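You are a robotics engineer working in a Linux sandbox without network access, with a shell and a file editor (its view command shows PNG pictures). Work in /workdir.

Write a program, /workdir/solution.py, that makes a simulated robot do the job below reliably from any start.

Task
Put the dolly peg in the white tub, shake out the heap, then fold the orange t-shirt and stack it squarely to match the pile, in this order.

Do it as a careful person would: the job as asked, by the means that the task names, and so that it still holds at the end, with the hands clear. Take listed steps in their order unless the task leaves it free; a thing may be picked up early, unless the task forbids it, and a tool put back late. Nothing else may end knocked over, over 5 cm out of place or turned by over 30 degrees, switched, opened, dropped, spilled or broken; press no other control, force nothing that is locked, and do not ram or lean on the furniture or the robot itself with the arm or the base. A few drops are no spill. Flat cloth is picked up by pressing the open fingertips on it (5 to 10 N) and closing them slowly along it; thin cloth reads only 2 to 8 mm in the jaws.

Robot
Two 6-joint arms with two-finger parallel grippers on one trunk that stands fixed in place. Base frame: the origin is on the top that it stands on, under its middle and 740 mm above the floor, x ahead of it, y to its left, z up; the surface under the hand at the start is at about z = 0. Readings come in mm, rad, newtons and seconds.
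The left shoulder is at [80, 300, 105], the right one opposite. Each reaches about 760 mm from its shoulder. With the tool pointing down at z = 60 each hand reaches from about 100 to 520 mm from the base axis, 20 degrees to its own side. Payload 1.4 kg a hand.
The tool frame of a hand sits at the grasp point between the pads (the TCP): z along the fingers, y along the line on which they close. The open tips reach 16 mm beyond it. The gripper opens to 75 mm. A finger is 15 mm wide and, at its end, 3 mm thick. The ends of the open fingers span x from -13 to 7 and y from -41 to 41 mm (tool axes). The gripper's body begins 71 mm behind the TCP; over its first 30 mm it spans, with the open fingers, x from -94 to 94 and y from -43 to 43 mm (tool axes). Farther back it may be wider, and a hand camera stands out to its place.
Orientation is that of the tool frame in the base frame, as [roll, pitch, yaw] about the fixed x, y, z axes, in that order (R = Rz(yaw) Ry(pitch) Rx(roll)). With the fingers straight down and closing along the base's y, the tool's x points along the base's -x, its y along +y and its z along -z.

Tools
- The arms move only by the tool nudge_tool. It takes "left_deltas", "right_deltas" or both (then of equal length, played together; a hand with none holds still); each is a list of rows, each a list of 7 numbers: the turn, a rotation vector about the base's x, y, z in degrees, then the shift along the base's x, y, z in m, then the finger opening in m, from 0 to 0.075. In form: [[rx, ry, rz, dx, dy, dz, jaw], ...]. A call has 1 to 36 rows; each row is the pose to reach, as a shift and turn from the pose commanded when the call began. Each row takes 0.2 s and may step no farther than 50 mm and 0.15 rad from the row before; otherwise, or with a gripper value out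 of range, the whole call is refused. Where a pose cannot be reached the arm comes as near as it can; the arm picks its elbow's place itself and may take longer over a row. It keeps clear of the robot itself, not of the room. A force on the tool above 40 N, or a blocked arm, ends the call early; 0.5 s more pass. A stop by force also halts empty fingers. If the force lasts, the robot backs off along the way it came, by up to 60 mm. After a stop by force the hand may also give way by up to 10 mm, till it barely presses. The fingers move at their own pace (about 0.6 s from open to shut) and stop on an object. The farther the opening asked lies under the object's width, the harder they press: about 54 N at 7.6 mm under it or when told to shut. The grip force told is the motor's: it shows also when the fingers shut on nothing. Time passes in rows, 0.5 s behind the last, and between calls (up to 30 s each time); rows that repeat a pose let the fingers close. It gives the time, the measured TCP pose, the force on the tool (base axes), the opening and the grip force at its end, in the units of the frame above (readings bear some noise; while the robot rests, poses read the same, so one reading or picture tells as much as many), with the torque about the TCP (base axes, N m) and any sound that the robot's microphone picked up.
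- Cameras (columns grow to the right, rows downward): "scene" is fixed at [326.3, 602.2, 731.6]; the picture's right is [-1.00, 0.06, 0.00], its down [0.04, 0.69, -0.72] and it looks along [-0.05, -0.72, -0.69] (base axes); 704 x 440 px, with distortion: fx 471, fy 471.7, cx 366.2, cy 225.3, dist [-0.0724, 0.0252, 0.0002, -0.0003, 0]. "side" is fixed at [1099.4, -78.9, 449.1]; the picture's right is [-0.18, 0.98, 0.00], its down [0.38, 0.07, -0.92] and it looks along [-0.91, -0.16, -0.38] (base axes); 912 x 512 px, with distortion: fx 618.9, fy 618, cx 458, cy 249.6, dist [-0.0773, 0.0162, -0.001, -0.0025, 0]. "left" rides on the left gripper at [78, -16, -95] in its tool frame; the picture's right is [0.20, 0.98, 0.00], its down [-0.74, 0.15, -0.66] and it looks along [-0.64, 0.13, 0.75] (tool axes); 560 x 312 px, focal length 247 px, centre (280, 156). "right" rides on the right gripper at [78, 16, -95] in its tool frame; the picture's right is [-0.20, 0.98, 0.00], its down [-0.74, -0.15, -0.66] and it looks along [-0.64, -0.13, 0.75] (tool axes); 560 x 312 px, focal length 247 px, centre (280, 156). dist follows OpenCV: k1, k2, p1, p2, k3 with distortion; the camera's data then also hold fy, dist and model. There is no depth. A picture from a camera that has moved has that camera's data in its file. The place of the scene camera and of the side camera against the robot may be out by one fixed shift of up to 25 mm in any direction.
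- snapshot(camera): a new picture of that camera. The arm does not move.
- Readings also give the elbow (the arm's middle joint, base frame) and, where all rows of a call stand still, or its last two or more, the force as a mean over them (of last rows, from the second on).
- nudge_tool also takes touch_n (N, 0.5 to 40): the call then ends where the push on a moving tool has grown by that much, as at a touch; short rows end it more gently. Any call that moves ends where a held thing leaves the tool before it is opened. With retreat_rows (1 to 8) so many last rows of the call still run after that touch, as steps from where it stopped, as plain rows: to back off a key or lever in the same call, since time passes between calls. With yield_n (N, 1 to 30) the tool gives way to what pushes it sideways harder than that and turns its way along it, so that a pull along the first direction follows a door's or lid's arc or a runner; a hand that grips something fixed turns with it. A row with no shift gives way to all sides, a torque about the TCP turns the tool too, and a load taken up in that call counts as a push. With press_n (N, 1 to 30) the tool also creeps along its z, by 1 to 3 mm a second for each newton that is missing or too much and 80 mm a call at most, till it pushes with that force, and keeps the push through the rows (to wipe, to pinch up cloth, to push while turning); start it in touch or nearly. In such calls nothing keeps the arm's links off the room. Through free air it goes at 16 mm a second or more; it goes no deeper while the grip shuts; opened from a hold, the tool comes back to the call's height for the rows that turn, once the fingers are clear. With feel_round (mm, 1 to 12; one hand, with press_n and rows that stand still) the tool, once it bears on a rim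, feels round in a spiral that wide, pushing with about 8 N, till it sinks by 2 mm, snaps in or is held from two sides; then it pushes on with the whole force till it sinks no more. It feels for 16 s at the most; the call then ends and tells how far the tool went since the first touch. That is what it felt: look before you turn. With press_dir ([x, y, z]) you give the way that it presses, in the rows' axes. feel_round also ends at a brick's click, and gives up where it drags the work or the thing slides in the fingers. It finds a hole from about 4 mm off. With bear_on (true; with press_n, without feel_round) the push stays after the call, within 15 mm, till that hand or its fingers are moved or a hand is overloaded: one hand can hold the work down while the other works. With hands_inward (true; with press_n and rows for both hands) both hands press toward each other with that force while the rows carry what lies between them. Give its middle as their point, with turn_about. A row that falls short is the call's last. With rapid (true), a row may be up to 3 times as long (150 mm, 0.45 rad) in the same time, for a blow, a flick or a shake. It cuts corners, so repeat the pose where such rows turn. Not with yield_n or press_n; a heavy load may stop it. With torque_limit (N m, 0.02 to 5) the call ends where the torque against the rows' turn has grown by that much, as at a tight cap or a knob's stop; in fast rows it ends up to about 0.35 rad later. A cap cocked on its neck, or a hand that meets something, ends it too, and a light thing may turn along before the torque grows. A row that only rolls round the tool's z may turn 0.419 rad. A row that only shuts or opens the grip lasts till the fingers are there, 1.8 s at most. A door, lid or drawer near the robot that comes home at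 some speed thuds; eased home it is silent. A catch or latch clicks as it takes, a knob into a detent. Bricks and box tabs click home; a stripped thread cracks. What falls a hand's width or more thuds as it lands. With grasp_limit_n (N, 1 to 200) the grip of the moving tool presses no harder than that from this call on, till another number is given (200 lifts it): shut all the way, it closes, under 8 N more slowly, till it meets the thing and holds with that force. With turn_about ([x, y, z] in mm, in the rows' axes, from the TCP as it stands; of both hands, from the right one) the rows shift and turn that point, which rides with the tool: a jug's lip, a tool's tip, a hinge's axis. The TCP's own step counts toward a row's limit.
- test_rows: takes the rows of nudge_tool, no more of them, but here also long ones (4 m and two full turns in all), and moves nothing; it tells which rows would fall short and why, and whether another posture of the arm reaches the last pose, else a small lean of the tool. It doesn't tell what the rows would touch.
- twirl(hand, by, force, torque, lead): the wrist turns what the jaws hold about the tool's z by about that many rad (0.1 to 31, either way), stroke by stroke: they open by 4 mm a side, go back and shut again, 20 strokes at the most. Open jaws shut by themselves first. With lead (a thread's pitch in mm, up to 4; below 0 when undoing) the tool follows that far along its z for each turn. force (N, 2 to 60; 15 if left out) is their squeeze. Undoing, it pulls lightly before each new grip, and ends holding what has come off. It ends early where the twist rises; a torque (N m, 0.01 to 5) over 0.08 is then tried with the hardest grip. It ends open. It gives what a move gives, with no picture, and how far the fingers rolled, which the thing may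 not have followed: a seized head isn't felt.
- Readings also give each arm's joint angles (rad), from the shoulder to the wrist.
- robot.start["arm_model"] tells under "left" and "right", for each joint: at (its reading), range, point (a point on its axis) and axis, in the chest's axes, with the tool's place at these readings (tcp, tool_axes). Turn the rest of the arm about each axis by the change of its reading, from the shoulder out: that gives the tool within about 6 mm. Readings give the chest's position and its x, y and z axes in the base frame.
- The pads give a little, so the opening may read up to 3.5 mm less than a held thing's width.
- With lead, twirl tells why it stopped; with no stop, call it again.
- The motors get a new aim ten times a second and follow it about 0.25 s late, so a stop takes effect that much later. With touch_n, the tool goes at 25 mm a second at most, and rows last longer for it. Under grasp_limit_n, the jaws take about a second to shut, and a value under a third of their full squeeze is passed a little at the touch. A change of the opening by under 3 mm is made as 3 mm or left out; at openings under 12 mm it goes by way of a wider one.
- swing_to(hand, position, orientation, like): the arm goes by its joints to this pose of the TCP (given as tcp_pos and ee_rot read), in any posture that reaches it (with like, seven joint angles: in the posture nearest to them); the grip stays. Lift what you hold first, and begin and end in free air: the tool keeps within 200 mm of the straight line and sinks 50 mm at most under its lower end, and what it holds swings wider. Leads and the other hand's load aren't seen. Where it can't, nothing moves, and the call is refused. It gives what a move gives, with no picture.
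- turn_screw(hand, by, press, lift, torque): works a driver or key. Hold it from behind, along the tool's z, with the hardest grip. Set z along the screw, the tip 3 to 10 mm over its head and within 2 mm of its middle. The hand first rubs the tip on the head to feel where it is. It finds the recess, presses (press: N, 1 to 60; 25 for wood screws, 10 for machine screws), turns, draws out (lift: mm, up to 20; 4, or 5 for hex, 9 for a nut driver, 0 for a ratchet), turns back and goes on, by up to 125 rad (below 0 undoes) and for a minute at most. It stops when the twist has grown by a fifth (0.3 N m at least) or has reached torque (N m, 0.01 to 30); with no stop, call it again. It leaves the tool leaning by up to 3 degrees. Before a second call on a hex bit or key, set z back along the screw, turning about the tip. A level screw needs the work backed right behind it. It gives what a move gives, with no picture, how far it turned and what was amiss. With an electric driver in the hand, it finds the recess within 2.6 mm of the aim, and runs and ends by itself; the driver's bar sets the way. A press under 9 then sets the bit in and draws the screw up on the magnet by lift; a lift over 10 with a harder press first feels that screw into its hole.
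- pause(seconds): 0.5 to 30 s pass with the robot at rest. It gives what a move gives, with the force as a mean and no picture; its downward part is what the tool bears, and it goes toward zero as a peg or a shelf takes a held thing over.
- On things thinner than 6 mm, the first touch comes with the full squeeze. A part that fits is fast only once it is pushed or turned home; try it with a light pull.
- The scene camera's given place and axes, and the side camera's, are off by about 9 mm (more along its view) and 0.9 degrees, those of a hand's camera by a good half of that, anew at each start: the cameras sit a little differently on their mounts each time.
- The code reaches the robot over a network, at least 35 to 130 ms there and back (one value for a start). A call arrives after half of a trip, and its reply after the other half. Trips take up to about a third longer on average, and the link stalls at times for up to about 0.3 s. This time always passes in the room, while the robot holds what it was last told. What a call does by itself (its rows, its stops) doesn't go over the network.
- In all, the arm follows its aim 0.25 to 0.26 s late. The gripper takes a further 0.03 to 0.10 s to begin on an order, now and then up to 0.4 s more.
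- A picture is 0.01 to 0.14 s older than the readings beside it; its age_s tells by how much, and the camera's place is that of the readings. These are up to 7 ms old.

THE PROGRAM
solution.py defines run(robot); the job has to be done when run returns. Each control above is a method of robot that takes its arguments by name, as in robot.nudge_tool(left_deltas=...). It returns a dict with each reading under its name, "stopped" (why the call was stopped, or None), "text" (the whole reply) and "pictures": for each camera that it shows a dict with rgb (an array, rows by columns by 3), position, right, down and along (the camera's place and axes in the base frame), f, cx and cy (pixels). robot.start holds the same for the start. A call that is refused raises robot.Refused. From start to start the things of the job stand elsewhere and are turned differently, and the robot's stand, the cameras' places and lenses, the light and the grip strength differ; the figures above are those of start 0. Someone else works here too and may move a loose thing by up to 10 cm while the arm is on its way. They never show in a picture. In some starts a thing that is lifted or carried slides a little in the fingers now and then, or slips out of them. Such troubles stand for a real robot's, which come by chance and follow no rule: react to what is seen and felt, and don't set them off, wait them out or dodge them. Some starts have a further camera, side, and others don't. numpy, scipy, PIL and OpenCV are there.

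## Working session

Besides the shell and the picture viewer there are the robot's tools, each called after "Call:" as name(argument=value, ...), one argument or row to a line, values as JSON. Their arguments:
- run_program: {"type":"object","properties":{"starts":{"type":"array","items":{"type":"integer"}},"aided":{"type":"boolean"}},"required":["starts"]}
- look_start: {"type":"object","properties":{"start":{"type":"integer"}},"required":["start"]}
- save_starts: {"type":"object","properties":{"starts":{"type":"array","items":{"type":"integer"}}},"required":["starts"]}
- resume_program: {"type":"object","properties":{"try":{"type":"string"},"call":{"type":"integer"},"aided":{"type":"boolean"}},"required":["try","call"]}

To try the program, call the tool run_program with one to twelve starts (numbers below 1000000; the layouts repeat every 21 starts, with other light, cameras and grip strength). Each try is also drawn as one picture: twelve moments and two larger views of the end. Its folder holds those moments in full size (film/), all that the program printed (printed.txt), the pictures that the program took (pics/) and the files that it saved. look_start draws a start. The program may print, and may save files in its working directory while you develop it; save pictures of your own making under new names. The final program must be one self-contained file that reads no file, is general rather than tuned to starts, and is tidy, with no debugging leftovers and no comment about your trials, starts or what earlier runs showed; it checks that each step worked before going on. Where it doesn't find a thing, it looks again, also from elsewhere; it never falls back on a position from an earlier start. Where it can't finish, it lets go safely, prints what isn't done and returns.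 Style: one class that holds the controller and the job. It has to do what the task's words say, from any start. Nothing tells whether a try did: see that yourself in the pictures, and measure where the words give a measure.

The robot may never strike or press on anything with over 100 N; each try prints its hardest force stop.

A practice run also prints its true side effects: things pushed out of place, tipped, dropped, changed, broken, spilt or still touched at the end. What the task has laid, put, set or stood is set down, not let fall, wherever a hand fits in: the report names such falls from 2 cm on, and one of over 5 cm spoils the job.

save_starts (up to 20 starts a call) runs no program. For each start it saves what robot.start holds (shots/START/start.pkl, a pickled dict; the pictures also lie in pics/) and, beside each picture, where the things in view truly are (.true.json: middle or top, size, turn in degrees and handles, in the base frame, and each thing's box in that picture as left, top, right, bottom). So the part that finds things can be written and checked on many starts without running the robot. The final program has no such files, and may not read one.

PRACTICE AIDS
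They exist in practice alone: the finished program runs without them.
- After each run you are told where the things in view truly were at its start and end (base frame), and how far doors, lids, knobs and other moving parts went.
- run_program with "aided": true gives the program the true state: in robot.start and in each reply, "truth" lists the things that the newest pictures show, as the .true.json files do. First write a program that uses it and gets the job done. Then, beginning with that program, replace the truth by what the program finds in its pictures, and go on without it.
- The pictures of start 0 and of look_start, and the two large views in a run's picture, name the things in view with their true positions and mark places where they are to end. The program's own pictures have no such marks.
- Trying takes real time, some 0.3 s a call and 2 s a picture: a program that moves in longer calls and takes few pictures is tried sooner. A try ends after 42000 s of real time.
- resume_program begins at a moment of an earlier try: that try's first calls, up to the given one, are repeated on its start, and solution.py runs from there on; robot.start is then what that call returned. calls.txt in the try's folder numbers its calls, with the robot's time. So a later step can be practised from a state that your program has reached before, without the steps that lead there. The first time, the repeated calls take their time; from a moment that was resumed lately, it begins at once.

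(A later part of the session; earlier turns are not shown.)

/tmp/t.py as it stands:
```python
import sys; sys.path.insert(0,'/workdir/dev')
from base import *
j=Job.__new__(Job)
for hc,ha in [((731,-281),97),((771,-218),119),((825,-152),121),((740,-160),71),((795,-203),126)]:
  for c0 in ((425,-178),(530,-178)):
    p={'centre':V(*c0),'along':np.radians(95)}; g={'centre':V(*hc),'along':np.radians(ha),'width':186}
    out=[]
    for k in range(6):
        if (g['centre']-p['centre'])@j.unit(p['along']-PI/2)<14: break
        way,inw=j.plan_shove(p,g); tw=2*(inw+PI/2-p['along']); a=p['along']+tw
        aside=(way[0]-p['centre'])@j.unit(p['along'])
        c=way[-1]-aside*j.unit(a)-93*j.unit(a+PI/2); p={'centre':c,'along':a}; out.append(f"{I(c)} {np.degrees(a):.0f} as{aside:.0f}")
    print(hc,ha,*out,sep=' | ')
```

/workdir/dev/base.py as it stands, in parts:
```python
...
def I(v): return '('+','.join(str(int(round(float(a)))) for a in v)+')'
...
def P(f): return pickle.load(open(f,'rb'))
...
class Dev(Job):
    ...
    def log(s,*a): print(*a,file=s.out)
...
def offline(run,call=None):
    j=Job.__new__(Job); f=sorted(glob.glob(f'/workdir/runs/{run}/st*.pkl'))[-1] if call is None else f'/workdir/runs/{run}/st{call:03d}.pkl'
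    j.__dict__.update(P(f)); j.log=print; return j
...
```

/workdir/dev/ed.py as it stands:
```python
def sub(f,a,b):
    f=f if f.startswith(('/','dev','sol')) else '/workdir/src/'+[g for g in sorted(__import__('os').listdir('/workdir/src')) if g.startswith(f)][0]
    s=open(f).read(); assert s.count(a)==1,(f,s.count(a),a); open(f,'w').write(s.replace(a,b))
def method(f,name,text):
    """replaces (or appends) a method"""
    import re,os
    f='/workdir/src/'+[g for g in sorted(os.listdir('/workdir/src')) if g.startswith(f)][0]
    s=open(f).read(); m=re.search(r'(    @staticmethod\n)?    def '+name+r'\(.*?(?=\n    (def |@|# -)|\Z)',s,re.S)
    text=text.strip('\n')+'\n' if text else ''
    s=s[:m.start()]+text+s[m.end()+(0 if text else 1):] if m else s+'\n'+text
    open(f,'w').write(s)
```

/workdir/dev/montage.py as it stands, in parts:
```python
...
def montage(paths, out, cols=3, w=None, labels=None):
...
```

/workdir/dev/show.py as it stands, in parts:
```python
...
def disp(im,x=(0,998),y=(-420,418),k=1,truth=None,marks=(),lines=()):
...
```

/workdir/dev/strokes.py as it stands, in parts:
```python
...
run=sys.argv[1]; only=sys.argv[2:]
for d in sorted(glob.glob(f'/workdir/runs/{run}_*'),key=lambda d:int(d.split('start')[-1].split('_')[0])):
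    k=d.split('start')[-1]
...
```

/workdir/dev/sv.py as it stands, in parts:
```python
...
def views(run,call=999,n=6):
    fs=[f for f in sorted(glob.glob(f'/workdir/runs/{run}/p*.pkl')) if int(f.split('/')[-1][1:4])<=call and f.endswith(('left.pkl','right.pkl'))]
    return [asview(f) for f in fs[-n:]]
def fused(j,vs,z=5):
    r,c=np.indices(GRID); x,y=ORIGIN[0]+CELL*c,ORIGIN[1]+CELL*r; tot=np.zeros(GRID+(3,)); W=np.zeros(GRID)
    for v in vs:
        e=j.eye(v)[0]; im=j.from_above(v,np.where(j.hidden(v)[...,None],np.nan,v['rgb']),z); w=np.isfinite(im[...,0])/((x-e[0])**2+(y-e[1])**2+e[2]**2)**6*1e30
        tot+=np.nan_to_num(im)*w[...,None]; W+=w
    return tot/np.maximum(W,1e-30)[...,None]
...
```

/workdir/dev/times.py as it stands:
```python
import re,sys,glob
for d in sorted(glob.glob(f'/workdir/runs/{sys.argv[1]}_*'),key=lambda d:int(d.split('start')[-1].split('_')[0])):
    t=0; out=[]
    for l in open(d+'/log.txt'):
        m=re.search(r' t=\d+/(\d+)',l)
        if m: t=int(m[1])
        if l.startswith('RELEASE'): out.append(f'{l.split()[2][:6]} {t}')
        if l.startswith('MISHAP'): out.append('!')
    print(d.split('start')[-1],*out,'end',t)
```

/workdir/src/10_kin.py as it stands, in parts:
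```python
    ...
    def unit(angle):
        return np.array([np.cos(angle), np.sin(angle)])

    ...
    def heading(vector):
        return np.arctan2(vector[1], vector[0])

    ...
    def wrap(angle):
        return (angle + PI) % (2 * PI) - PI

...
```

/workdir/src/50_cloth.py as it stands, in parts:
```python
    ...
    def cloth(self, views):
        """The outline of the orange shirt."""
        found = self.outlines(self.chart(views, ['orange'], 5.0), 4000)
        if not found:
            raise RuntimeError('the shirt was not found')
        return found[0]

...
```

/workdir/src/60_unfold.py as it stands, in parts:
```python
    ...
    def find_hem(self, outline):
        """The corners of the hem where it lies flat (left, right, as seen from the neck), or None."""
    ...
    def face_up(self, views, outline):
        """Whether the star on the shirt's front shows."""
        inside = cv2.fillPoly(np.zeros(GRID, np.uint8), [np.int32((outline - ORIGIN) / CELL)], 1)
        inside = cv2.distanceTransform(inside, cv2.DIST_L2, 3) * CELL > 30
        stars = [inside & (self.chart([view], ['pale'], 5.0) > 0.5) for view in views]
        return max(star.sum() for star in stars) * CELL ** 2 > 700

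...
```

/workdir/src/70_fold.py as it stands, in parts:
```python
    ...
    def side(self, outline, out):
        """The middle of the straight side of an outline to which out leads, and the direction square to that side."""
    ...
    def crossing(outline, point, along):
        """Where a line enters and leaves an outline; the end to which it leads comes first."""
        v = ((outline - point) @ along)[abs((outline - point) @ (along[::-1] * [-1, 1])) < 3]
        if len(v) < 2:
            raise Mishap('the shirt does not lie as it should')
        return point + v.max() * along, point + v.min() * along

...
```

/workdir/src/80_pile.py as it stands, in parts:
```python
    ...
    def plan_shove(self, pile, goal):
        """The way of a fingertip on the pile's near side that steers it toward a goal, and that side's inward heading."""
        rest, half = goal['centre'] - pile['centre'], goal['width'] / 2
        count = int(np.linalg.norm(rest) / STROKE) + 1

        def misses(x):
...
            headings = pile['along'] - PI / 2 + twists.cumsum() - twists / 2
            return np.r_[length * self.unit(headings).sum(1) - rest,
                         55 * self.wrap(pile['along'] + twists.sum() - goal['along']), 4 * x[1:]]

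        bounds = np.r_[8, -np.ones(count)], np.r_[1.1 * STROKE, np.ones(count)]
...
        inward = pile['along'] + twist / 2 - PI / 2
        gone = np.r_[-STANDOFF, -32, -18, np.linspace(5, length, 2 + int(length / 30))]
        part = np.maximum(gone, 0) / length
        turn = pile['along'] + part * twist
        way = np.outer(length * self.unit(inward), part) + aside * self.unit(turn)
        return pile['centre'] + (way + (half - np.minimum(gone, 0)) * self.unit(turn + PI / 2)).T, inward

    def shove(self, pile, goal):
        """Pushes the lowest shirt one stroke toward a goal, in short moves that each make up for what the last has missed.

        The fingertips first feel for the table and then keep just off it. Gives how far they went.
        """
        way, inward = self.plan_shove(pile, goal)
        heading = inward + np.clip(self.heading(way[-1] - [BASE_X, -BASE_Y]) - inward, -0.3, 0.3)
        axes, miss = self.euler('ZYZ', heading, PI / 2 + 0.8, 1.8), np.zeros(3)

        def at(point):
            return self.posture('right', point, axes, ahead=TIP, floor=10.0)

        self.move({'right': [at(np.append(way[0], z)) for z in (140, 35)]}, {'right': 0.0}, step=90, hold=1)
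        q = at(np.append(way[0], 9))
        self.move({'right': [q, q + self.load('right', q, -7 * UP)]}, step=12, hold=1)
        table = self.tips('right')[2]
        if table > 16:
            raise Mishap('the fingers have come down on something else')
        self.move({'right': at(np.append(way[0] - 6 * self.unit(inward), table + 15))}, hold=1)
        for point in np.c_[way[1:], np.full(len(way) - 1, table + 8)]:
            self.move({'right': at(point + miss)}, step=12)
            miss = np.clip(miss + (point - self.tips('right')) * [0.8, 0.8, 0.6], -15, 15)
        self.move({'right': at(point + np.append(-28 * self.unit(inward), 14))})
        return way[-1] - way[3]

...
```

Call:
run_program(
  starts=[7,11,13,20],
  aided=true,
)

```text
start 7: the program ran to its end; ended at 140 s after 113 calls; force stops 0; side effects: dolly tub was pushed out of place; picture: runs/054_start7/film.png
truly, at the start (base frame, mm): dolly peg middle [435.0, -298.0, 9.0], turned -18.0 degrees; dolly tub top [536.0, -287.0, 4.0], turned 0.0 degrees; orange t-shirt middle [254.0, -203.0, 32.0], its own corners (two of the hem, then the upper outer ends) [[250.0, -124.0, 1.0], [259.0, -196.0, 1.0], [156.0, -252.0, 1.0], [331.0, -148.0, 1.0]], the middle of its top edge [232.0, -287.0, 5.0], 21% lying open; white tub middle [536.0, -287.0, 23.0], turned 0.0 degrees; folded blue t-shirt middle [745.0, -189.0, 31.0], turned 17.0 degrees; folded white t-shirt middle [749.0, -187.0, 10.0], turned 14.0 degrees
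truly, at the end (base frame, mm): dolly peg middle [432.0, -298.0, 9.0], turned -15.0 degrees; dolly tub top [444.0, 81.0, 4.0], turned 0.0 degrees; orange t-shirt middle [259.0, -203.0, 27.0], its own corners (two of the hem, then the upper outer ends) [[249.0, -124.0, 1.0], [258.0, -196.0, 1.0], [156.0, -253.0, 1.0], [331.0, -148.0, 1.0]], the middle of its top edge [232.0, -287.0, 5.0], 20% lying open; folded blue t-shirt middle [740.0, -170.0, 31.0], turned 20.0 degrees; folded white t-shirt middle [744.0, -167.0, 10.0], turned 18.0 degrees; white tub middle [444.0, 81.0, 23.0], turned 0.0 degrees
low=8,pitch=0.8

start 11: the program ran to its end; ended at 155 s after 136 calls; force stops 0; side effects: dolly tub was pushed out of place; picture: runs/054_start11/film.png
truly, at the start (base frame, mm): dolly peg middle [450.0, -237.0, 9.0], turned 7.0 degrees; dolly tub top [557.0, -298.0, 4.0], turned 8.0 degrees; orange t-shirt middle [236.0, -197.0, 32.0], its own corners (two of the hem, then the upper outer ends) [[240.0, -276.0, 1.0], [231.0, -204.0, 1.0], [334.0, -148.0, 1.0], [159.0, -252.0, 1.0]], the middle of its top edge [258.0, -113.0, 5.0], 21% lying open; white tub middle [557.0, -298.0, 23.0], turned 8.0 degrees; folded blue t-shirt middle [777.0, -220.0, 31.0], turned 28.0 degrees; folded white t-shirt middle [788.0, -218.0, 10.0], turned 25.0 degrees
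truly, at the end (base frame, mm): dolly peg middle [455.0, -237.0, 9.0], turned 4.0 degrees; dolly tub top [451.0, 89.0, 4.0], turned 1.0 degrees; orange t-shirt middle [236.0, -197.0, 32.0], its own corners (two of the hem, then the upper outer ends) [[240.0, -276.0, 1.0], [231.0, -204.0, 1.0], [334.0, -148.0, 1.0], [159.0, -252.0, 1.0]], the middle of its top edge [258.0, -113.0, 5.0], 21% lying open; folded blue t-shirt middle [774.0, -180.0, 31.0], turned 18.0 degrees; folded white t-shirt middle [776.0, -177.0, 10.0], turned 17.0 degrees; white tub middle [451.0, 89.0, 23.0], turned 1.0 degrees
low=8,pitch=0.8

start 13: the program ran to its end; ended at 160 s after 137 calls; force stops 0; side effects: dolly tub was pushed out of place; picture: runs/054_start13/film.png
truly, at the start (base frame, mm): dolly peg middle [452.0, -244.0, 9.0], turned 11.0 degrees; dolly tub top [550.0, -255.0, 4.0], turned 4.0 degrees; orange t-shirt middle [254.0, -203.0, 32.0], its own corners (two of the hem, then the upper outer ends) [[250.0, -124.0, 1.0], [259.0, -196.0, 1.0], [156.0, -252.0, 1.0], [331.0, -148.0, 1.0]], the middle of its top edge [232.0, -287.0, 5.0], 21% lying open; white tub middle [550.0, -255.0, 23.0], turned 4.0 degrees; folded blue t-shirt middle [734.0, -267.0, 31.0], turned 7.0 degrees; folded white t-shirt middle [738.0, -265.0, 10.0], turned 4.0 degrees
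truly, at the end (base frame, mm): dolly peg middle [452.0, -244.0, 9.0], turned 11.0 degrees; dolly tub top [436.0, 99.0, 4.0], turned 3.0 degrees; orange t-shirt middle [256.0, -203.0, 27.0], its own corners (two of the hem, then the upper outer ends) [[250.0, -124.0, 1.0], [257.0, -197.0, 1.0], [156.0, -252.0, 1.0], [331.0, -148.0, 1.0]], the middle of its top edge [232.0, -287.0, 5.0], 21% lying open; folded blue t-shirt middle [740.0, -242.0, 31.0], turned -8.0 degrees; folded white t-shirt middle [751.0, -246.0, 10.0], turned -11.0 degrees; white tub middle [436.0, 99.0, 23.0], turned 3.0 degrees
low=8,pitch=0.8

start 20: the program ran to its end; ended at 170 s after 147 calls; force stops 0; side effects: dolly tub was pushed out of place; picture: runs/054_start20/film.png
truly, at the start (base frame, mm): dolly peg middle [435.0, -228.0, 9.0], turned -7.0 degrees; dolly tub top [549.0, -244.0, 4.0], turned 3.0 degrees; orange t-shirt middle [254.0, -203.0, 32.0], its own corners (two of the hem, then the upper outer ends) [[250.0, -124.0, 1.0], [259.0, -196.0, 1.0], [156.0, -252.0, 1.0], [331.0, -148.0, 1.0]], the middle of its top edge [232.0, -287.0, 5.0], 21% lying open; white tub middle [549.0, -244.0, 23.0], turned 3.0 degrees; folded blue t-shirt middle [800.0, -194.0, 31.0], turned 35.0 degrees; folded white t-shirt middle [811.0, -192.0, 10.0], turned 33.0 degrees
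truly, at the end (base frame, mm): dolly peg middle [435.0, -228.0, 9.0], turned -7.0 degrees; dolly tub top [445.0, 92.0, 4.0], turned 2.0 degrees; orange t-shirt middle [255.0, -203.0, 29.0], its own corners (two of the hem, then the upper outer ends) [[250.0, -124.0, 1.0], [258.0, -196.0, 1.0], [156.0, -252.0, 1.0], [331.0, -148.0, 1.0]], the middle of its top edge [232.0, -287.0, 5.0], 21% lying open; folded blue t-shirt middle [801.0, -172.0, 31.0], turned 26.0 degrees; folded white t-shirt middle [810.0, -170.0, 10.0], turned 24.0 degrees; white tub middle [445.0, 92.0, 23.0], turned 2.0 degrees
low=8,pitch=0.8
```

```bash
cd /workdir; python3 dev/strokes.py 054 | sed 's/orange[-0-9. ]*//'; grep 'shove' runs/054_start7/log.txt | cut -c1-100| sed 's/shove<m t=[0-9/]*//' | head -26
```

```text
-- 7
HOME (742,-184) 109 (220,182)
laid -> blue 531,-176,5 white +8,+2,-3 
shove (525,-174) 95 (219,182) -> blue 636,-181,-4 white +12,-0,-2 w0. z -4 16 4 5 8 2 -2 3 6
shove (633,-179) 88 (221,182) -> blue 740,-170,20 white +5,+1,-2 w0. z -6 8 4 7 -2 1 1 2 7
-- 11
HOME (772,-215) 120 (223,186)
laid -> blue 549,-185,12 white +3,+1,-3 
shove (538,-184) 102 (220,184) -> blue 621,-189,-7 white +12,-1,-2 w0. z 0 19 7 12 12 7 2 8
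shove (611,-188) 84 (222,184) -> blue 696,-191,2 white +5,+1,-2 w0. z 5 25 15 16 9 9 12 14
shove (687,-191) 93 (221,185) -> blue 774,-180,18 white +3,+2,-1 w0. z -2 14 10 4 6 4 7 8
-- 13
HOME (733,-280) 98 (223,188)
laid -> blue 538,-172,6 white +9,-1,-3 
shove (533,-180) 95 (222,185) -> blue 601,-183,-12 white +12,-4,-2 w0. z 1 20 10 11 12 7 5 9
shove (598,-194) 78 (222,184) -> blue 666,-215,-31 white +2,-8,-2 w0. z 2 17 15 12 7 4 10 11
shove (661,-228) 59 (222,187) -> blue 740,-242,-8 white +11,-2,-3 w0. z 2 16 15 11 7 5 9 11 11
-- 20
HOME (797,-202) 126 (221,184)
laid -> blue 541,-168,4 white +7,+2,-2 
shove (532,-176) 94 (218,183) -> blue 626,-183,-18 white +5,-3,-2 w0. z 0 19 8 10 12 6 4 9
shove (618,-191) 72 (225,182) -> blue 716,-195,5 white +1,+2,-1 w0. z -2 16 8 9 4 1 4 7 6
shove (708,-207) 95 (218,184) -> blue 801,-172,26 white +9,-2,-2 w0. z -3 12 7 9 5 5 5 7 7
STROKE shove pile (525,-174) 95 (219,182)
[78]   |r (378,-166,28) e(-4,-2,-7) F(0,0,1) w=0.0
[79]   |r (372,-167,-4) e(26,11,28) F(0,-2,9) w=0.0
[80]   |r (381,-164,16) e(4,0,5) F(2,0,-1) w=0.0
[81]   |r (400,-161,4) e(-1,2,0) F(-3,1,0) w=0.0
[82]   |r (416,-161,5) e(1,1,0) F(-3,1,1) w=0.0
[83]   |r (440,-159,8) e(3,2,4) F(-4,0,0) w=0.0
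[84]   |r (459,-158,2) e(-1,4,1) F(-5,1,1) w=0.0
[85]   |r (485,-162,-2) e(-5,1,-4) F(-4,1,0) w=0.0
[86]   |r (516,-160,3) e(-4,1,-3) F(-5,1,0) w=0.0
[87]   |r (544,-158,6) e(-4,2,-1) F(-5,0,1) w=0.0
[88]   |r (512,-162,11) e(-2,-2,-7) F(4,-1,-1) w=0.0
STROKE shove pile (633,-179) 88 (221,182)
[96]   |r (485,-196,24) e(-5,-2,-10) F(-1,0,1) w=0.0
[97]   |r (481,-196,-6) e(29,7,33) F(0,-1,8) w=0.0
[98]   |r (489,-194,8) e(4,1,-1) F(3,0,-2) w=0.0
[99]   |r (510,-193,4) e(1,2,2) F(-3,1,1) w=0.0
[100]   |r (525,-194,7) e(3,2,5) F(-5,0,1) w=0.0
[101]   |r (543,-198,-2) e(-1,1,0) F(-4,0,0) w=0.0
[102]   |r (570,-205,1) e(-4,1,0) F(-5,0,1) w=0.0
[103]   |r (602,-212,1) e(-4,1,-1) F(-6,0,1) w=0.0
[104]   |r (631,-217,2) e(-4,2,-1) F(-6,0,0) w=0.0
[105]   |r (662,-225,7) e(-2,1,4) F(-7,1,1) w=0.0
[106]   |r (631,-226,9) e(-1,2,-8) F(5,0,0) w=0.0
```

```bash
cd /workdir; python3 - <<'E'
import sys; sys.path.insert(0,'dev')
from ed import *
sub('80',"x[0] * x[1:count + 1] / 350, 0.12 * x[count + 1:]","x[0] * x[1:] / 280")
sub('80',"length, twists, slips = x[0], x[0] * x[1:] / 280","length, twists = x[0], x[0] * x[1:] / 280")
sub('80'," - twists / 2 + slips"," - twists / 2")
sub('80',"70 * self.wrap(pile['along'] + twists.sum()","55 * self.wrap(pile['along'] + twists.sum()")
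sub('80',"np.r_[8, -np.ones(2 * count)], np.r_[1.1 * STROKE, np.ones(2 * count)]","np.r_[8, -np.ones(count)], np.r_[1.1 * STROKE, np.ones(count)]")
sub('80',"""        length, twist, slip = least_squares(misses, np.mean(bounds, 0), bounds=bounds).x[[0, 1, count + 1]]
        twist, slip = length * twist / 350, 0.12 * slip
        inward, aside = pile['along'] + twist / 2 - PI / 2, -GYRATION ** 2 * twist / length - half * slip
""","""        length, steer = least_squares(misses, np.mean(bounds, 0), bounds=bounds).x[:2]
        twist, aside = length * steer / 280, -GYRATION ** 2 * steer / 280
        inward = pile['along'] + twist / 2 - PI / 2
""")
sub('80',"length * self.unit(inward + slip)","length * self.unit(inward)")
sub('80',"self.P['pitch']","0.8")
sub('80',"table + self.P['low']","table + 8")
E
python3 /tmp/t.py
cat > dev/halv.py <<'E'
"""halv.py RUN: shape numbers of the halved shirt and of the packet as the hand cameras see them"""
import sys; sys.path.insert(0,'/workdir/dev')
from sv import *
import re
run=sys.argv[1]
for d in sorted(glob.glob(f'/workdir/runs/{run}_*'),key=lambda d:int(d.split('start')[-1].split('_')[0])):
    r=d.split('/')[-1]; L=open(d+'/log.txt').read().split('\n')
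    for i,l in enumerate(L):
        if re.match(r'RELEASE \d+ halve',l):
            c=[int(x.split()[1]) for x in L[i:] if x.startswith('LOOK')]
            if not c: continue
            j=offline(r,c[0]); vs=views(r,c[0],6); o=j.cloth(vs); b=j.box(o)
            try:
                mid,out=j.side(o,j.unit(-PI/2)); al=out[::-1]*[-1,1]; ends=j.crossing(o,mid-30*out,al); cen=np.mean(ends,0)
                dep=[np.linalg.norm(np.subtract(*j.crossing(o,cen+k*al,out))) for k in (-97,0,97)]
                print(r,'area',int(cv2.contourArea(o)),'box',I([b['length'],b['width'],np.degrees(b['along'])]),'fold',round(np.linalg.norm(ends[0]-ends[1])),I(cen),round(np.degrees(j.heading(out))),'deep',I(dep),'sleeves',I([((o-cen)@al).min(),((o-cen)@al).max()]),'star',j.face_up(vs,o))
            except Exception as e: print(r,repr(e))
E
python3 dev/halv.py 049; head -1 -q runs/049_start*/printed.txt; ls -d runs/049_start*
```

```text
(731, -281) | 97 | (534,-190) 73 as39 | (633,-236) 57 as27 | (735,-276) 80 as-39
(731, -281) | 97 | (609,-182) 79 as39 | (683,-208) 63 as39 | (751,-241) 65 as-7
(771, -218) | 119 | (513,-184) 77 as39 | (598,-209) 70 as15 | (685,-226) 88 as-39 | (773,-215) 106 as-39
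(771, -218) | 119 | (612,-183) 78 as39 | (692,-201) 77 as3 | (775,-207) 94 as-39
(825, -152) | 121 | (527,-179) 84 as21 | (628,-189) 85 as-3 | (729,-185) 99 as-26 | (825,-152) 120 as-39
(825, -152) | 121 | (630,-182) 81 as27 | (730,-183) 98 as-33 | (825,-151) 118 as-39
(740, -160) | 71 | (530,-162) 102 as-13 | (635,-147) 94 as15 | (740,-160) 72 as39
(740, -160) | 71 | (635,-163) 101 as-11 | (741,-163) 79 as39
(795, -203) | 126 | (519,-186) 76 as39 | (610,-210) 74 as4 | (704,-221) 93 as-39 | (796,-200) 113 as-39
(795, -203) | 126 | (619,-185) 77 as39 | (708,-199) 84 as-17 | (797,-194) 103 as-39
049_start0 area 72728 box (432,236,3) fold 402 (362,-10) -85 deep (229,147,209) sleeves (-227,202) star False
049_start2 area 74328 box (426,253,180) fold 404 (364,1) -92 deep (228,182,216) sleeves (-205,218) star False
049_start3 area 72554 box (408,234,0) fold 372 (358,-10) -89 deep (228,168,220) sleeves (-206,200) star False
049_start5 area 73414 box (438,255,1) fold 414 (375,-3) -90 deep (238,178,196) sleeves (-227,209) star False
049_start6 area 72066 box (422,234,0) fold 378 (363,-9) -89 deep (224,134,202) sleeves (-211,209) star False
049_start7 area 69282 box (436,246,179) fold 388 (360,-13) -91 deep (238,186,210) sleeves (-214,220) star False
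049_start8 area 34768 box (221,219,147) fold 181 (345,7) -77 deep (90,235,98) sleeves (-118,111) star False
049_start13 area 74762 box (425,231,2) fold 354 (373,-22) -88 deep (220,156,226) sleeves (-226,196) star False
049_start14 area 71754 box (410,224,1) fold 352 (368,-17) -89 deep (220,138,214) sleeves (-214,194) star False
049_start19 area 70994 box (421,229,2) fold 375 (371,-12) -86 deep (221,133,207) sleeves (-229,188) star False
049_start20 area 73652 box (436,236,178) fold 394 (365,-12) -92 deep (230,220,214) sleeves (-222,211) star False
top=196,turn=182,cap=2900
top=196,turn=190,grip=(50.,22.),cap=2900
top=200,turn=190,cap=2900
top=205,turn=198,cap=2900
top=205,turn=190,cross=1,grip=(54.,26.),cap=2900
top=200,turn=190,cross=1,grip=(60.,34.),cap=2900
top=196,turn=190,cross=1,grip=(54.,28.),cap=2900
top=200,turn=190,grip=(42.,28.),cap=2900
top=196,turn=198,cap=2900
top=205,turn=182,cap=2900
top=188,turn=190,cap=2900
top=205,turn=190,grip=(50.,16.),cap=2900
runs/049_start0
runs/049_start10
runs/049_start13
runs/049_start14
runs/049_start19
runs/049_start2
runs/049_start20
runs/049_start3
runs/049_start5
runs/049_start6
runs/049_start7
runs/049_start8
```

```bash
cd /workdir; W=hp C=4 python3 dev/res.py 049 3 13 0 5 | cut -c1-220
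```

```text
0 top=196,turn=182 w ['3.1', '3.1'] seen-true (-1,4) box (-85,-109) (56,-122) (91,102) (-78,121) neck (35,57) hem (-47,121) (52,84) sl (-12,-40) (37,-45) top 97.0
3 top=200,turn=190,grip=(42.,28.) w ['3.5', '4.3'] seen-true (7,5) box (-100,-102) (112,-101) (106,109) (-86,114) neck (13,84) hem (-56,111) (37,91) sl (-18,-6) (-9,-52) top 75.0
5 top=196,turn=198 w ['2.9', '2.9'] seen-true (3,3) box (88,-125) (100,102) (-85,127) (-89,-114) neck (24,52) hem (-83,113) (68,90) sl (6,-33) (-3,-75) top 80.0
13 top=200,turn=190 w ['2.5', '4.5'] seen-true (-7,-8) box (-83,-108) (111,-89) (86,113) (-98,105) neck (8,74) hem (-22,106) (93,101) sl (-5,-31) (42,13) top 85.0
```

View /workdir/view/a.png

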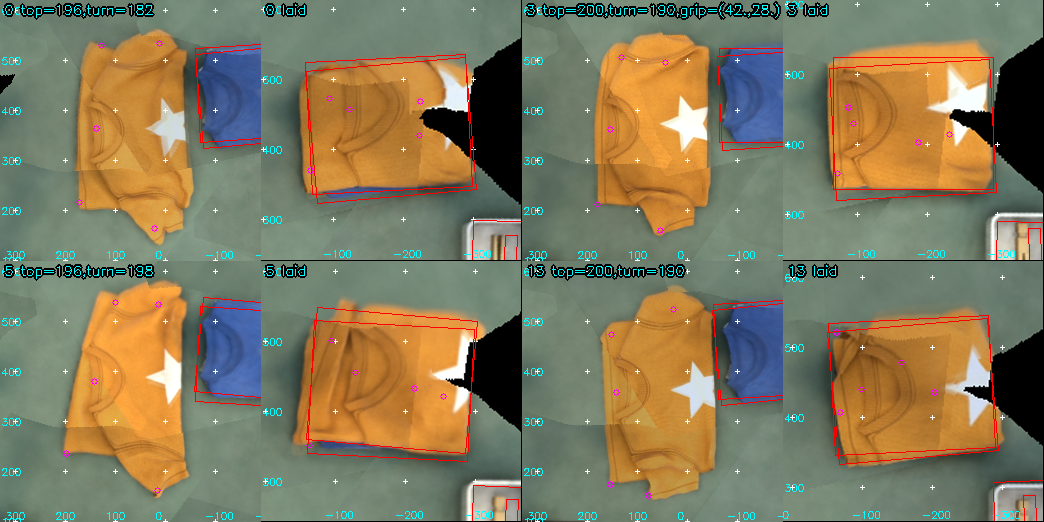

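```bash
cd /workdir; grep -E '^(LOOK|HUNG|RELEASE|MISHAP)' runs/049_start10/log.txt | tr '\n' ';'; echo; python3 dev/times.py 049; S=0.5 python3 dev/sv.py $(grep '^LOOK' runs/049_start10/log.txt | awk '{print "049_start10:"$2}') $(grep '^LOOK' runs/049_start3/log.txt | head -4 | awk '{print "049_start3:"$2}')
```

```text
LOOK 75 flatten;HUNG 101 shake_out 368;RELEASE 108 shake_out;LOOK 121 flatten;HUNG 139 spread 433;RELEASE 140 spread;LOOK 153 flatten;HUNG 166 shake_out 404;RELEASE 173 shake_out;LOOK 186 flatten;HUNG 200 shake_out 515;RELEASE 207 shake_out;
0 shake_ 945 spread 1321 halve 1866 lay_on 2493 end 3036
2 shake_ 912 spread 1450 halve 1861 lay_on 2588 end 3014
3 shake_ 1053 spread 1584 halve 1901 lay_on 2545 end 3095
5 shake_ 1032 spread 1559 halve 1967 lay_on 2507 end 2984
6 shake_ 979 spread 1597 halve 1948 lay_on 2582 end 3053
7 shake_ 945 spread 1414 halve 1826 lay_on 2275 end 2940
8 shake_ 1001 spread 1464 ! put_do 1794 halve 2407 ! put_do 2792 ! put_do 2974 end 3008
10 shake_ 1108 spread 1917 shake_ 2467 shake_ 3030 end 3046
13 shake_ 906 spread 1450 halve 1830 lay_on 2371 end 2896
14 shake_ 1034 spread 1616 spread 2043 halve 2425 lay_on 2988 end 3030
19 shake_ 1213 spread 1656 halve 2011 lay_on 2782 end 3208
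20 shake_ 898 ! put_do 1206 spread 1714 halve 2064 lay_on 2656 end 3121
```

View /workdir/view/a.png

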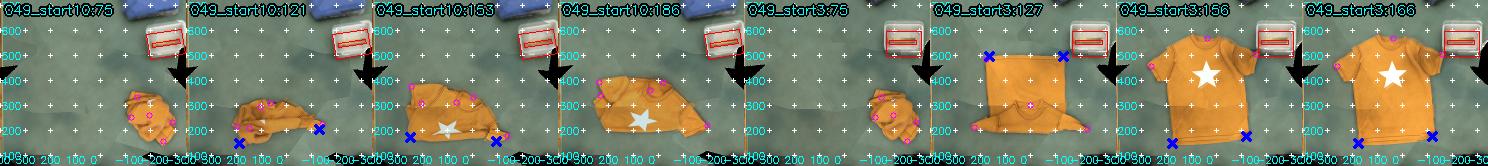

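```bash
cd /workdir; for k in 10 3; do sed -n '/^LOOK/,/^HUNG/p' runs/049_start$k/log.txt | sed '/^HUNG/q' | grep -v '^ *>' | cut -c1-150 | grep -E 'refind|carry|take_heap|own' | grep -v 'pinch<take_h.*w=[47]' | head -16; echo; done; grep -h -m1 HUNG runs/04[0-9]_start*/log.txt | awk '{printf "%s ", $4}'; echo; for d in runs/042_start* runs/049_start*; do echo $d $(grep -E '^    refind' $d/log.txt | head -2 | awk '{print $3 $4}') $(grep -m1 HUNG $d/log.txt | awk '{print $4}'); done
```

```text
    own (250,-124,1) (259,-196,1) (156,-252,1) (331,-148,1) neck (232,-287,5) open 0.21 top 111.0 box (210,-301,2) (354,-133,4) (306,-102,3) (137,-251
[77] take_heap<flatten t=76/76  |r (229,-367,338) e(-4,6,2) F(0,2,-2) w=0.0
    refind left (356,-128) (13,-8)
[83] pinch<take_heap t=88/191  |l (351,-147,22) e(8,-7,23) F(0,0,5) w=3.4
[84] pinch<take_heap t=89/210  |l (353,-146,28) e(0,-1,-13) F(2,-5,-1) w=3.4
[85] take_heap<flatten t=91/242  |l (389,42,58) e(3,-1,-7) F(2,-3,2) w=3.2
[86] take_heap<flatten t=93/278  |r (343,-216,302) e(4,-3,-3) F(-1,-1,2) w=0.0
    refind right (240,-158) (0,-1)
[91] pinch<take_heap t=100/387  |r (245,-152,17) e(8,6,7) F(1,1,11) w=39.8
[92] pinch<take_heap t=100/401  |r (245,-152,17) e(9,7,8) F(-1,0,12) w=39.8
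[93] pinch<take_heap t=107/531  |r (244,-151,17) e(8,7,8) F(-1,0,14) w=3.7
[94] pinch<take_heap t=108/547  |r (247,-149,43) e(1,1,3) F(-2,0,-2) w=3.5

    own (250,-124,1) (259,-196,1) (156,-252,1) (331,-148,1) neck (232,-287,5) open 0.21 top 111.0 box (210,-301,2) (354,-133,4) (306,-102,3) (137,-251
[77] take_heap<flatten t=74/76  |r (229,-365,338) e(-4,8,3) F(0,1,-3) w=0.0
    refind left (362,-128) (-7,-6)
[85] take_heap<flatten t=93/318  |l (390,50,64) e(0,2,-2) F(4,-3,1) w=4.3
[86] take_heap<flatten t=96/349  |r (341,-214,303) e(2,-1,-2) F(-1,-1,2) w=0.0
    refind right (266,-160) (7,4)
[91] pinch<take_heap t=102/458  |r (275,-150,19) e(9,7,11) F(-2,2,11) w=39.7
[92] pinch<take_heap t=103/473  |r (275,-150,20) e(9,7,10) F(-2,1,8) w=39.7

523 530 372 527 521 464 463 520 528 536 369 537 368 526 471 543 463 527 519 528 519 525 536 
runs/042_start0 (352,-128)(-11,-8) (278,-178)(2,1) 523
runs/042_start1 (340,-150)(11,4) (204,-238)(2,-3) 530
runs/042_start10 (354,-128)(14,-7) (240,-158)(-2,1) 372
runs/042_start12 (342,-150)(-1,-2) (216,-232)(3,-4) 527
runs/042_start13 (352,-140)(5,5) (248,-182)(7,4) 521
runs/042_start2 (356,-134)(-20,-7) (282,-180)(4,5) 464
runs/042_start3 (364,-128)(-7,-4) (280,-174)(4,5) 463
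runs/042_start4 (356,-144)(-5,0) (222,-226)(2,1) 520
runs/042_start5 (358,-130)(-9,-2) (264,-190)(7,4) 528
runs/042_start7
runs/042_start8 (360,-130)(-4,-9) (254,-154)(4,-5) 536
runs/042_start9 (354,-152)(4,-2) (216,-210)(-1,-4) 369
runs/049_start0 (352,-128)(-11,-8) (276,-178)(5,3) 537
runs/049_start10 (356,-128)(13,-8) (240,-158)(0,-1) 368
runs/049_start13 (352,-138)(6,5) (246,-184)(5,4) 526
runs/049_start14 (348,-136)(1,-2) (274,-182)(0,3) 471
runs/049_start19 (354,-132)(-1,-4) (254,-174)(0,-1) 543
runs/049_start2 (356,-134)(-21,-8) (286,-178)(5,3) 463
runs/049_start20 (346,-134)(-3,-6) (266,-192)(-2,3) 527
runs/049_start3 (362,-128)(-7,-6) (266,-160)(7,4) 519
runs/049_start5 (358,-128)(-9,-6) (274,-178)(5,2) 528
runs/049_start6 (360,-128)(-10,-5) (268,-160)(4,-1) 519
runs/049_start7 (344,-124)(2,-9) (262,-176)(2,-3) 525
runs/049_start8 (360,-130)(-5,-8) (256,-154)(3,-5) 536
```

```bash
cd /workdir; cat > dev/dragv.py <<'E'
import sys; sys.path.insert(0,'/workdir/dev')
from sv import *
import re
ims=[];labs=[]
for r in sys.argv[1:]:
    L=open(f'/workdir/runs/{r}/log.txt').read().split('\n')
    i=[k for k,l in enumerate(L) if l.startswith('    refind left')][0]; i2=[k for k,l in enumerate(L) if l.startswith('    refind right') and k>i][0]
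    c0=[int(l.split()[1]) for l in L[:i] if l.startswith('LOOK')][-1]
    c=[int(re.match(r'\[(\d+)',l)[1]) for l in L[i:i2] if 'take_heap<flatten' in l and 'pinch' not in l][-1]+1
    for call,n,k in((c0,6,i),(c,1,i2)):
        j=offline(r,call); vs=views(r,call,n); a,b=[np.array(eval(m)) for m in re.findall(r'\([-\d,]+\)',L[k])]
        ims.append(disp(fused(j,vs),(110,450),(-330,90),0.9,vs[-1]['truth'],[a+b],[]))
        labs.append(r[2:]+' '+[l.split()[3] for l in L if l.startswith('HUNG')][0])
montage(ims,'/workdir/view/a.png',4,None,labs)
E
python3 dev/dragv.py 049_start10 049_start3 049_start8 049_start2 042_start9 042_start4
```

```text
(no output)
```

View /workdir/view/a.png

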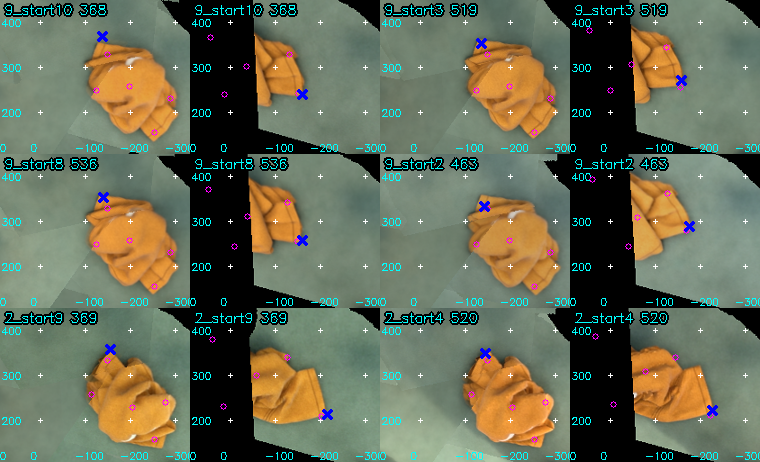

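```bash
cd /workdir; for r in 049_start10 042_start9 049_start2 049_start3; do echo $r; sed -n '/^LOOK/,/^HUNG/p' runs/$r/log.txt | sed '/^HUNG/q' | grep -E '^\[[0-9]+\] (hang|stretch)' | sed 's/<[a-z_]* t=[0-9/]*//' | cut -c1-150 | awk '{a[NR]=$0} END{print a[1]; for(i=(NR>5?NR-3:2);i<=NR;i++) print a[i]}'; done; ls runs/049_start10/film | head -14; grep -E '^\[(10[0-8])\]' runs/049_start10/log.txt | cut -c1-170
```

```text
049_start10
[95] hang  |l (313,173,444) e(-7,0,10) F(0,-2,-3) w=2.9 |r (320,-86,426) e(-2,-1,-7) F(-3,0,-4) w=3.5
[97] stretch  |l (316,197,436) e(-4,-1,2) F(0,-2,0) w=2.9 |r (321,-110,425) e(-1,1,-9) F(0,2,2) w=3.5
[98] stretch  |l (320,208,439) e(0,-3,5) F(0,-2,-3) w=2.9 |r (322,-123,426) e(0,1,-8) F(0,2,2) w=3.5
[99] stretch  |l (312,218,430) e(-8,-6,-4) F(0,-3,2) w=2.9 |r (319,-132,433) e(-3,5,0) F(-1,2,4) w=3.5
[100] stretch  |l (318,228,431) e(-2,-10,-3) F(1,-5,-5) w=2.9 |r (319,-140,435) e(-3,10,2) F(0,4,3) w=3.5
042_start9
[103] hang  |l (309,201,435) e(-9,3,1) F(-2,-1,-6) w=2.1 |r (321,-110,433) e(0,0,0) F(0,0,1) w=2.5
[104] stretch  |l (313,211,434) e(-6,0,0) F(1,-2,3) w=2.1 |r (319,-121,428) e(-2,3,-5) F(0,2,1) w=2.5
[105] stretch  |l (315,223,431) e(-4,-1,-3) F(0,-3,-3) w=2.1 |r (318,-130,433) e(-3,6,-1) F(0,3,5) w=2.5
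[106] stretch  |l (318,231,431) e(-1,-5,-3) F(0,-5,-4) w=2.1 |r (315,-138,437) e(-6,12,3) F(0,4,5) w=2.5
049_start2
[95] hang  |l (311,170,438) e(-8,3,5) F(-2,0,-4) w=3.4 |r (319,-77,434) e(-3,2,1) F(-1,-1,-4) w=3.1
[101] stretch  |l (320,245,431) e(1,0,-2) F(0,-2,-5) w=3.4 |r (320,-157,431) e(-3,1,-2) F(-2,2,-4) w=3.1
[102] stretch  |l (315,256,430) e(-4,-1,-3) F(1,-2,4) w=3.4 |r (317,-170,429) e(-5,1,-4) F(2,1,3) w=3.1
[103] stretch  |l (322,268,431) e(3,-2,-3) F(-1,-3,-5) w=3.4 |r (320,-181,432) e(-2,3,-1) F(-1,4,-6) w=3.1
[104] stretch  |l (313,274,433) e(-7,-10,-1) F(1,-3,3) w=3.4 |r (318,-188,431) e(-5,8,-2) F(1,4,4) w=3.1
049_start3
[95] hang  |l (310,171,442) e(-10,1,8) F(-1,-1,-5) w=4.1 |r (323,-84,435) e(0,-1,2) F(-3,0,-6) w=4.1
[103] stretch  |l (325,274,430) e(5,0,-4) F(-1,-2,-5) w=4.1 |r (325,-188,432) e(2,-1,-1) F(-1,2,-6) w=4.1
[104] stretch  |l (315,284,433) e(-5,-3,-1) F(-1,-1,3) w=4.1 |r (319,-199,431) e(-4,1,-2) F(0,1,3) w=4.1
[105] stretch  |l (325,297,430) e(5,-3,-3) F(1,-4,-4) w=4.1 |r (326,-209,432) e(3,3,-2) F(-1,3,-4) w=4.1
[106] stretch  |l (313,301,433) e(-7,-12,-1) F(0,-2,3) w=4.1 |r (317,-218,431) e(-5,8,-2) F(0,3,2) w=4.1
00_0s.png
01_17s.png
02_41s.png
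03_59s.png
04_81s.png
05_113s.png
06_137s.png
07_173s.png
08_202s.png
09_244s.png
10_290s.png
11_302s.png
[100] stretch<hang t=116/680  |l (318,228,431) e(-2,-10,-3) F(1,-5,-5) w=2.9 |r (319,-140,435) e(-3,10,2) F(0,4,3) w=3.5
[101] shake<hang t=118/719  |l (322,226,426) e(2,-12,-8) F(0,-6,-4) w=2.9 |r (324,-141,431) e(2,9,-2) F(-2,4,-4) w=3.5
[102] unwind<shake_out t=120/750  |l (374,101,473) e(-2,-4,-22) F(-1,1,-9) w=2.9 |r (353,-69,234) e(4,11,6) F(1,2,5) w=3.5
[103] unwind<shake_out t=123/807  |l (376,104,469) e(0,-2,-25) F(-2,-1,-9) w=2.9 |r (351,-69,234) e(3,11,6) F(-4,0,0) w=3.5
[104] unwind<shake_out t=125/840  |r (368,-50,505) e(-8,-5,11) F(0,-2,-4) w=3.5 |l (349,141,232) e(1,2,4) F(3,-1,3) w=2.9
[105] unwind<shake_out t=128/904  |r (375,-42,489) e(-1,3,-4) F(-2,-1,-5) w=3.5 |l (344,142,227) e(-4,2,-1) F(0,0,0) w=2.9
[106] shake_out<flatten t=130/934  |l (309,229,432) e(-9,-2,-1) F(-2,-3,-4) w=2.9 |r (313,-135,435) e(-8,10,1) F(0,5,4) w=3.5
[107] shake<shake_out t=132/982  |l (321,225,425) e(2,-6,-9) F(-2,-4,-4) w=2.9 |r (322,-133,431) e(1,11,-2) F(-2,3,-5) w=3.5
[108] shake_out<flatten t=137/1108  |l (221,197,24) e(5,-7,4) F(1,0,1) w=2.7 |r (217,-167,22) e(1,7,2) F(1,2,1) w=3.4
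```

```bash
cd /workdir; cat > /tmp/a.py <<'E'
import sys; sys.path.insert(0,'/workdir/dev')
from sv import *
for run in ('042','049'):
  for d in sorted(glob.glob(f'/workdir/runs/{run}_*'),key=lambda d:int(d.split('start')[-1].split('_')[0])):
    r=d.split('/')[-1]; out=[]
    if run=='049' and r[9:] not in('10','14','20'): continue
    for l in open(d+'/log.txt'):
        if l.startswith('LOOK') and 'flatten' in l:
            c=int(l.split()[1])
            try:
                j=offline(r,c); o=j.cloth(views(r,c,6)); out.append(f"{cv2.contourArea(o)/1000:.0f}{'h' if j.find_hem(o) else ''}")
            except Exception as e: out.append('?')
    print(r,*out)
E
python3 /tmp/a.py
```

```text
042_start0 30 100h 101h 102h 126h
042_start1 30 102h 136h 89h 133h
042_start2 30 105h 140h
042_start3 30 92h 134h
042_start4 29 103h 125h 73h 124h
042_start5 30 103h 134
042_start7
042_start8 30 100h 138h
042_start9 28 47 107h 108h 109h 110h 127h 71 92 106h 126h
042_start10 29 46h 72 72h 65 63h 65 103h 131h
042_start12 29 104h 130h 78h 120h
042_start13 30 101h 128h
049_start10 29 39h 68h 78
049_start14 30 96h 114h 141
049_start20 30 100h 101h 126h
```

```bash
cd /workdir; grep -B3 -A4 -m1 'stopped in' runs/049_start8/log.txt | cut -c1-330; grep -h 'stopped in\|as the arm can' runs/04[2-9]*/log.txt | grep '^\[' | sed -E 's/^\[[0-9]+\] //; s/ t=[0-9/]+//; s/row [0-9]+//; s/\|.*//' | cut -c1-130 | sort | uniq -c | sort -rn | head -20; grep -h 'as the arm can' runs/049*/log.txt | cut -c1-200 | head -5
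```

```text
[174] pinch<take_line t=219/1544  |l (368,179,20) e(7,0,10) F(0,0,10) w=42.2 |r (377,-102,20) e(7,3,12) F(-2,0,7) w=42.1
[175] pinch<take_line t=227/1683  |l (367,179,20) e(6,0,9) F(-1,1,7) w=3.0 |r (377,-102,20) e(7,3,12) F(-2,0,8) w=3.8
[176] pinch<take_line t=228/1698  |l (372,178,36) e(3,2,-5) F(1,0,-2) w=3.0 |r (378,-101,36) e(1,-1,-4) F(-1,0,-2) w=3.8
[177] halve<attempt t=231/1740 stopped in row 9 (right hand): the force on the tool passed its limit at 40 N (the readings are from after the stop); the commanded pose is now the measured one |l (360,188,271) e(0,0,0) F(-1,0,-1) w=2.9 |r (370,-97,279) e(0,0,0) F(1,1,2) w=3.8
     > stops so far: 1, the hardest at 40 N
     > stopped in row 9 (right hand): the force on the tool passed its limit at 40 N (the readings are from after the stop); the commanded pose is now the measured one
MISHAP a move was cut short
[178] put_down<put_down t=232/1794  |l (361,185,25) e(-2,-2,2) F(0,-1,3) w=2.9 |r (366,-97,23) e(-6,-2,0) F(0,1,5) w=3.8
      5 set_down<set_down stopped in  (right hand): the force on the tool passed its limit at 40 N (the readings are from after the stop);
      3 pinch<take_heap stopped in  (right hand): the held thing left the tool; the commanded pose is now the measured one 
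      2 pinch<take_tips stopped in  (right hand): the held thing left the tool; the commanded pose is now the measured one 
      1 set_down<set_down stopped in  (right hand): the force on the tool passed its limit at 82 N (the readings are from after the stop);
      1 set_down<set_down stopped in  (right hand): the force on the tool passed its limit at 62 N (the readings are from after the stop);
      1 set_down<set_down stopped in  (right hand): the force on the tool passed its limit at 57 N (the readings are from after the stop);
      1 set_down<set_down stopped in  (right hand): the force on the tool passed its limit at 54 N (the readings are from after the stop);
      1 halve<attempt stopped in  (right hand): the force on the tool passed its limit at 40 N (the readings are from after the stop); the
```

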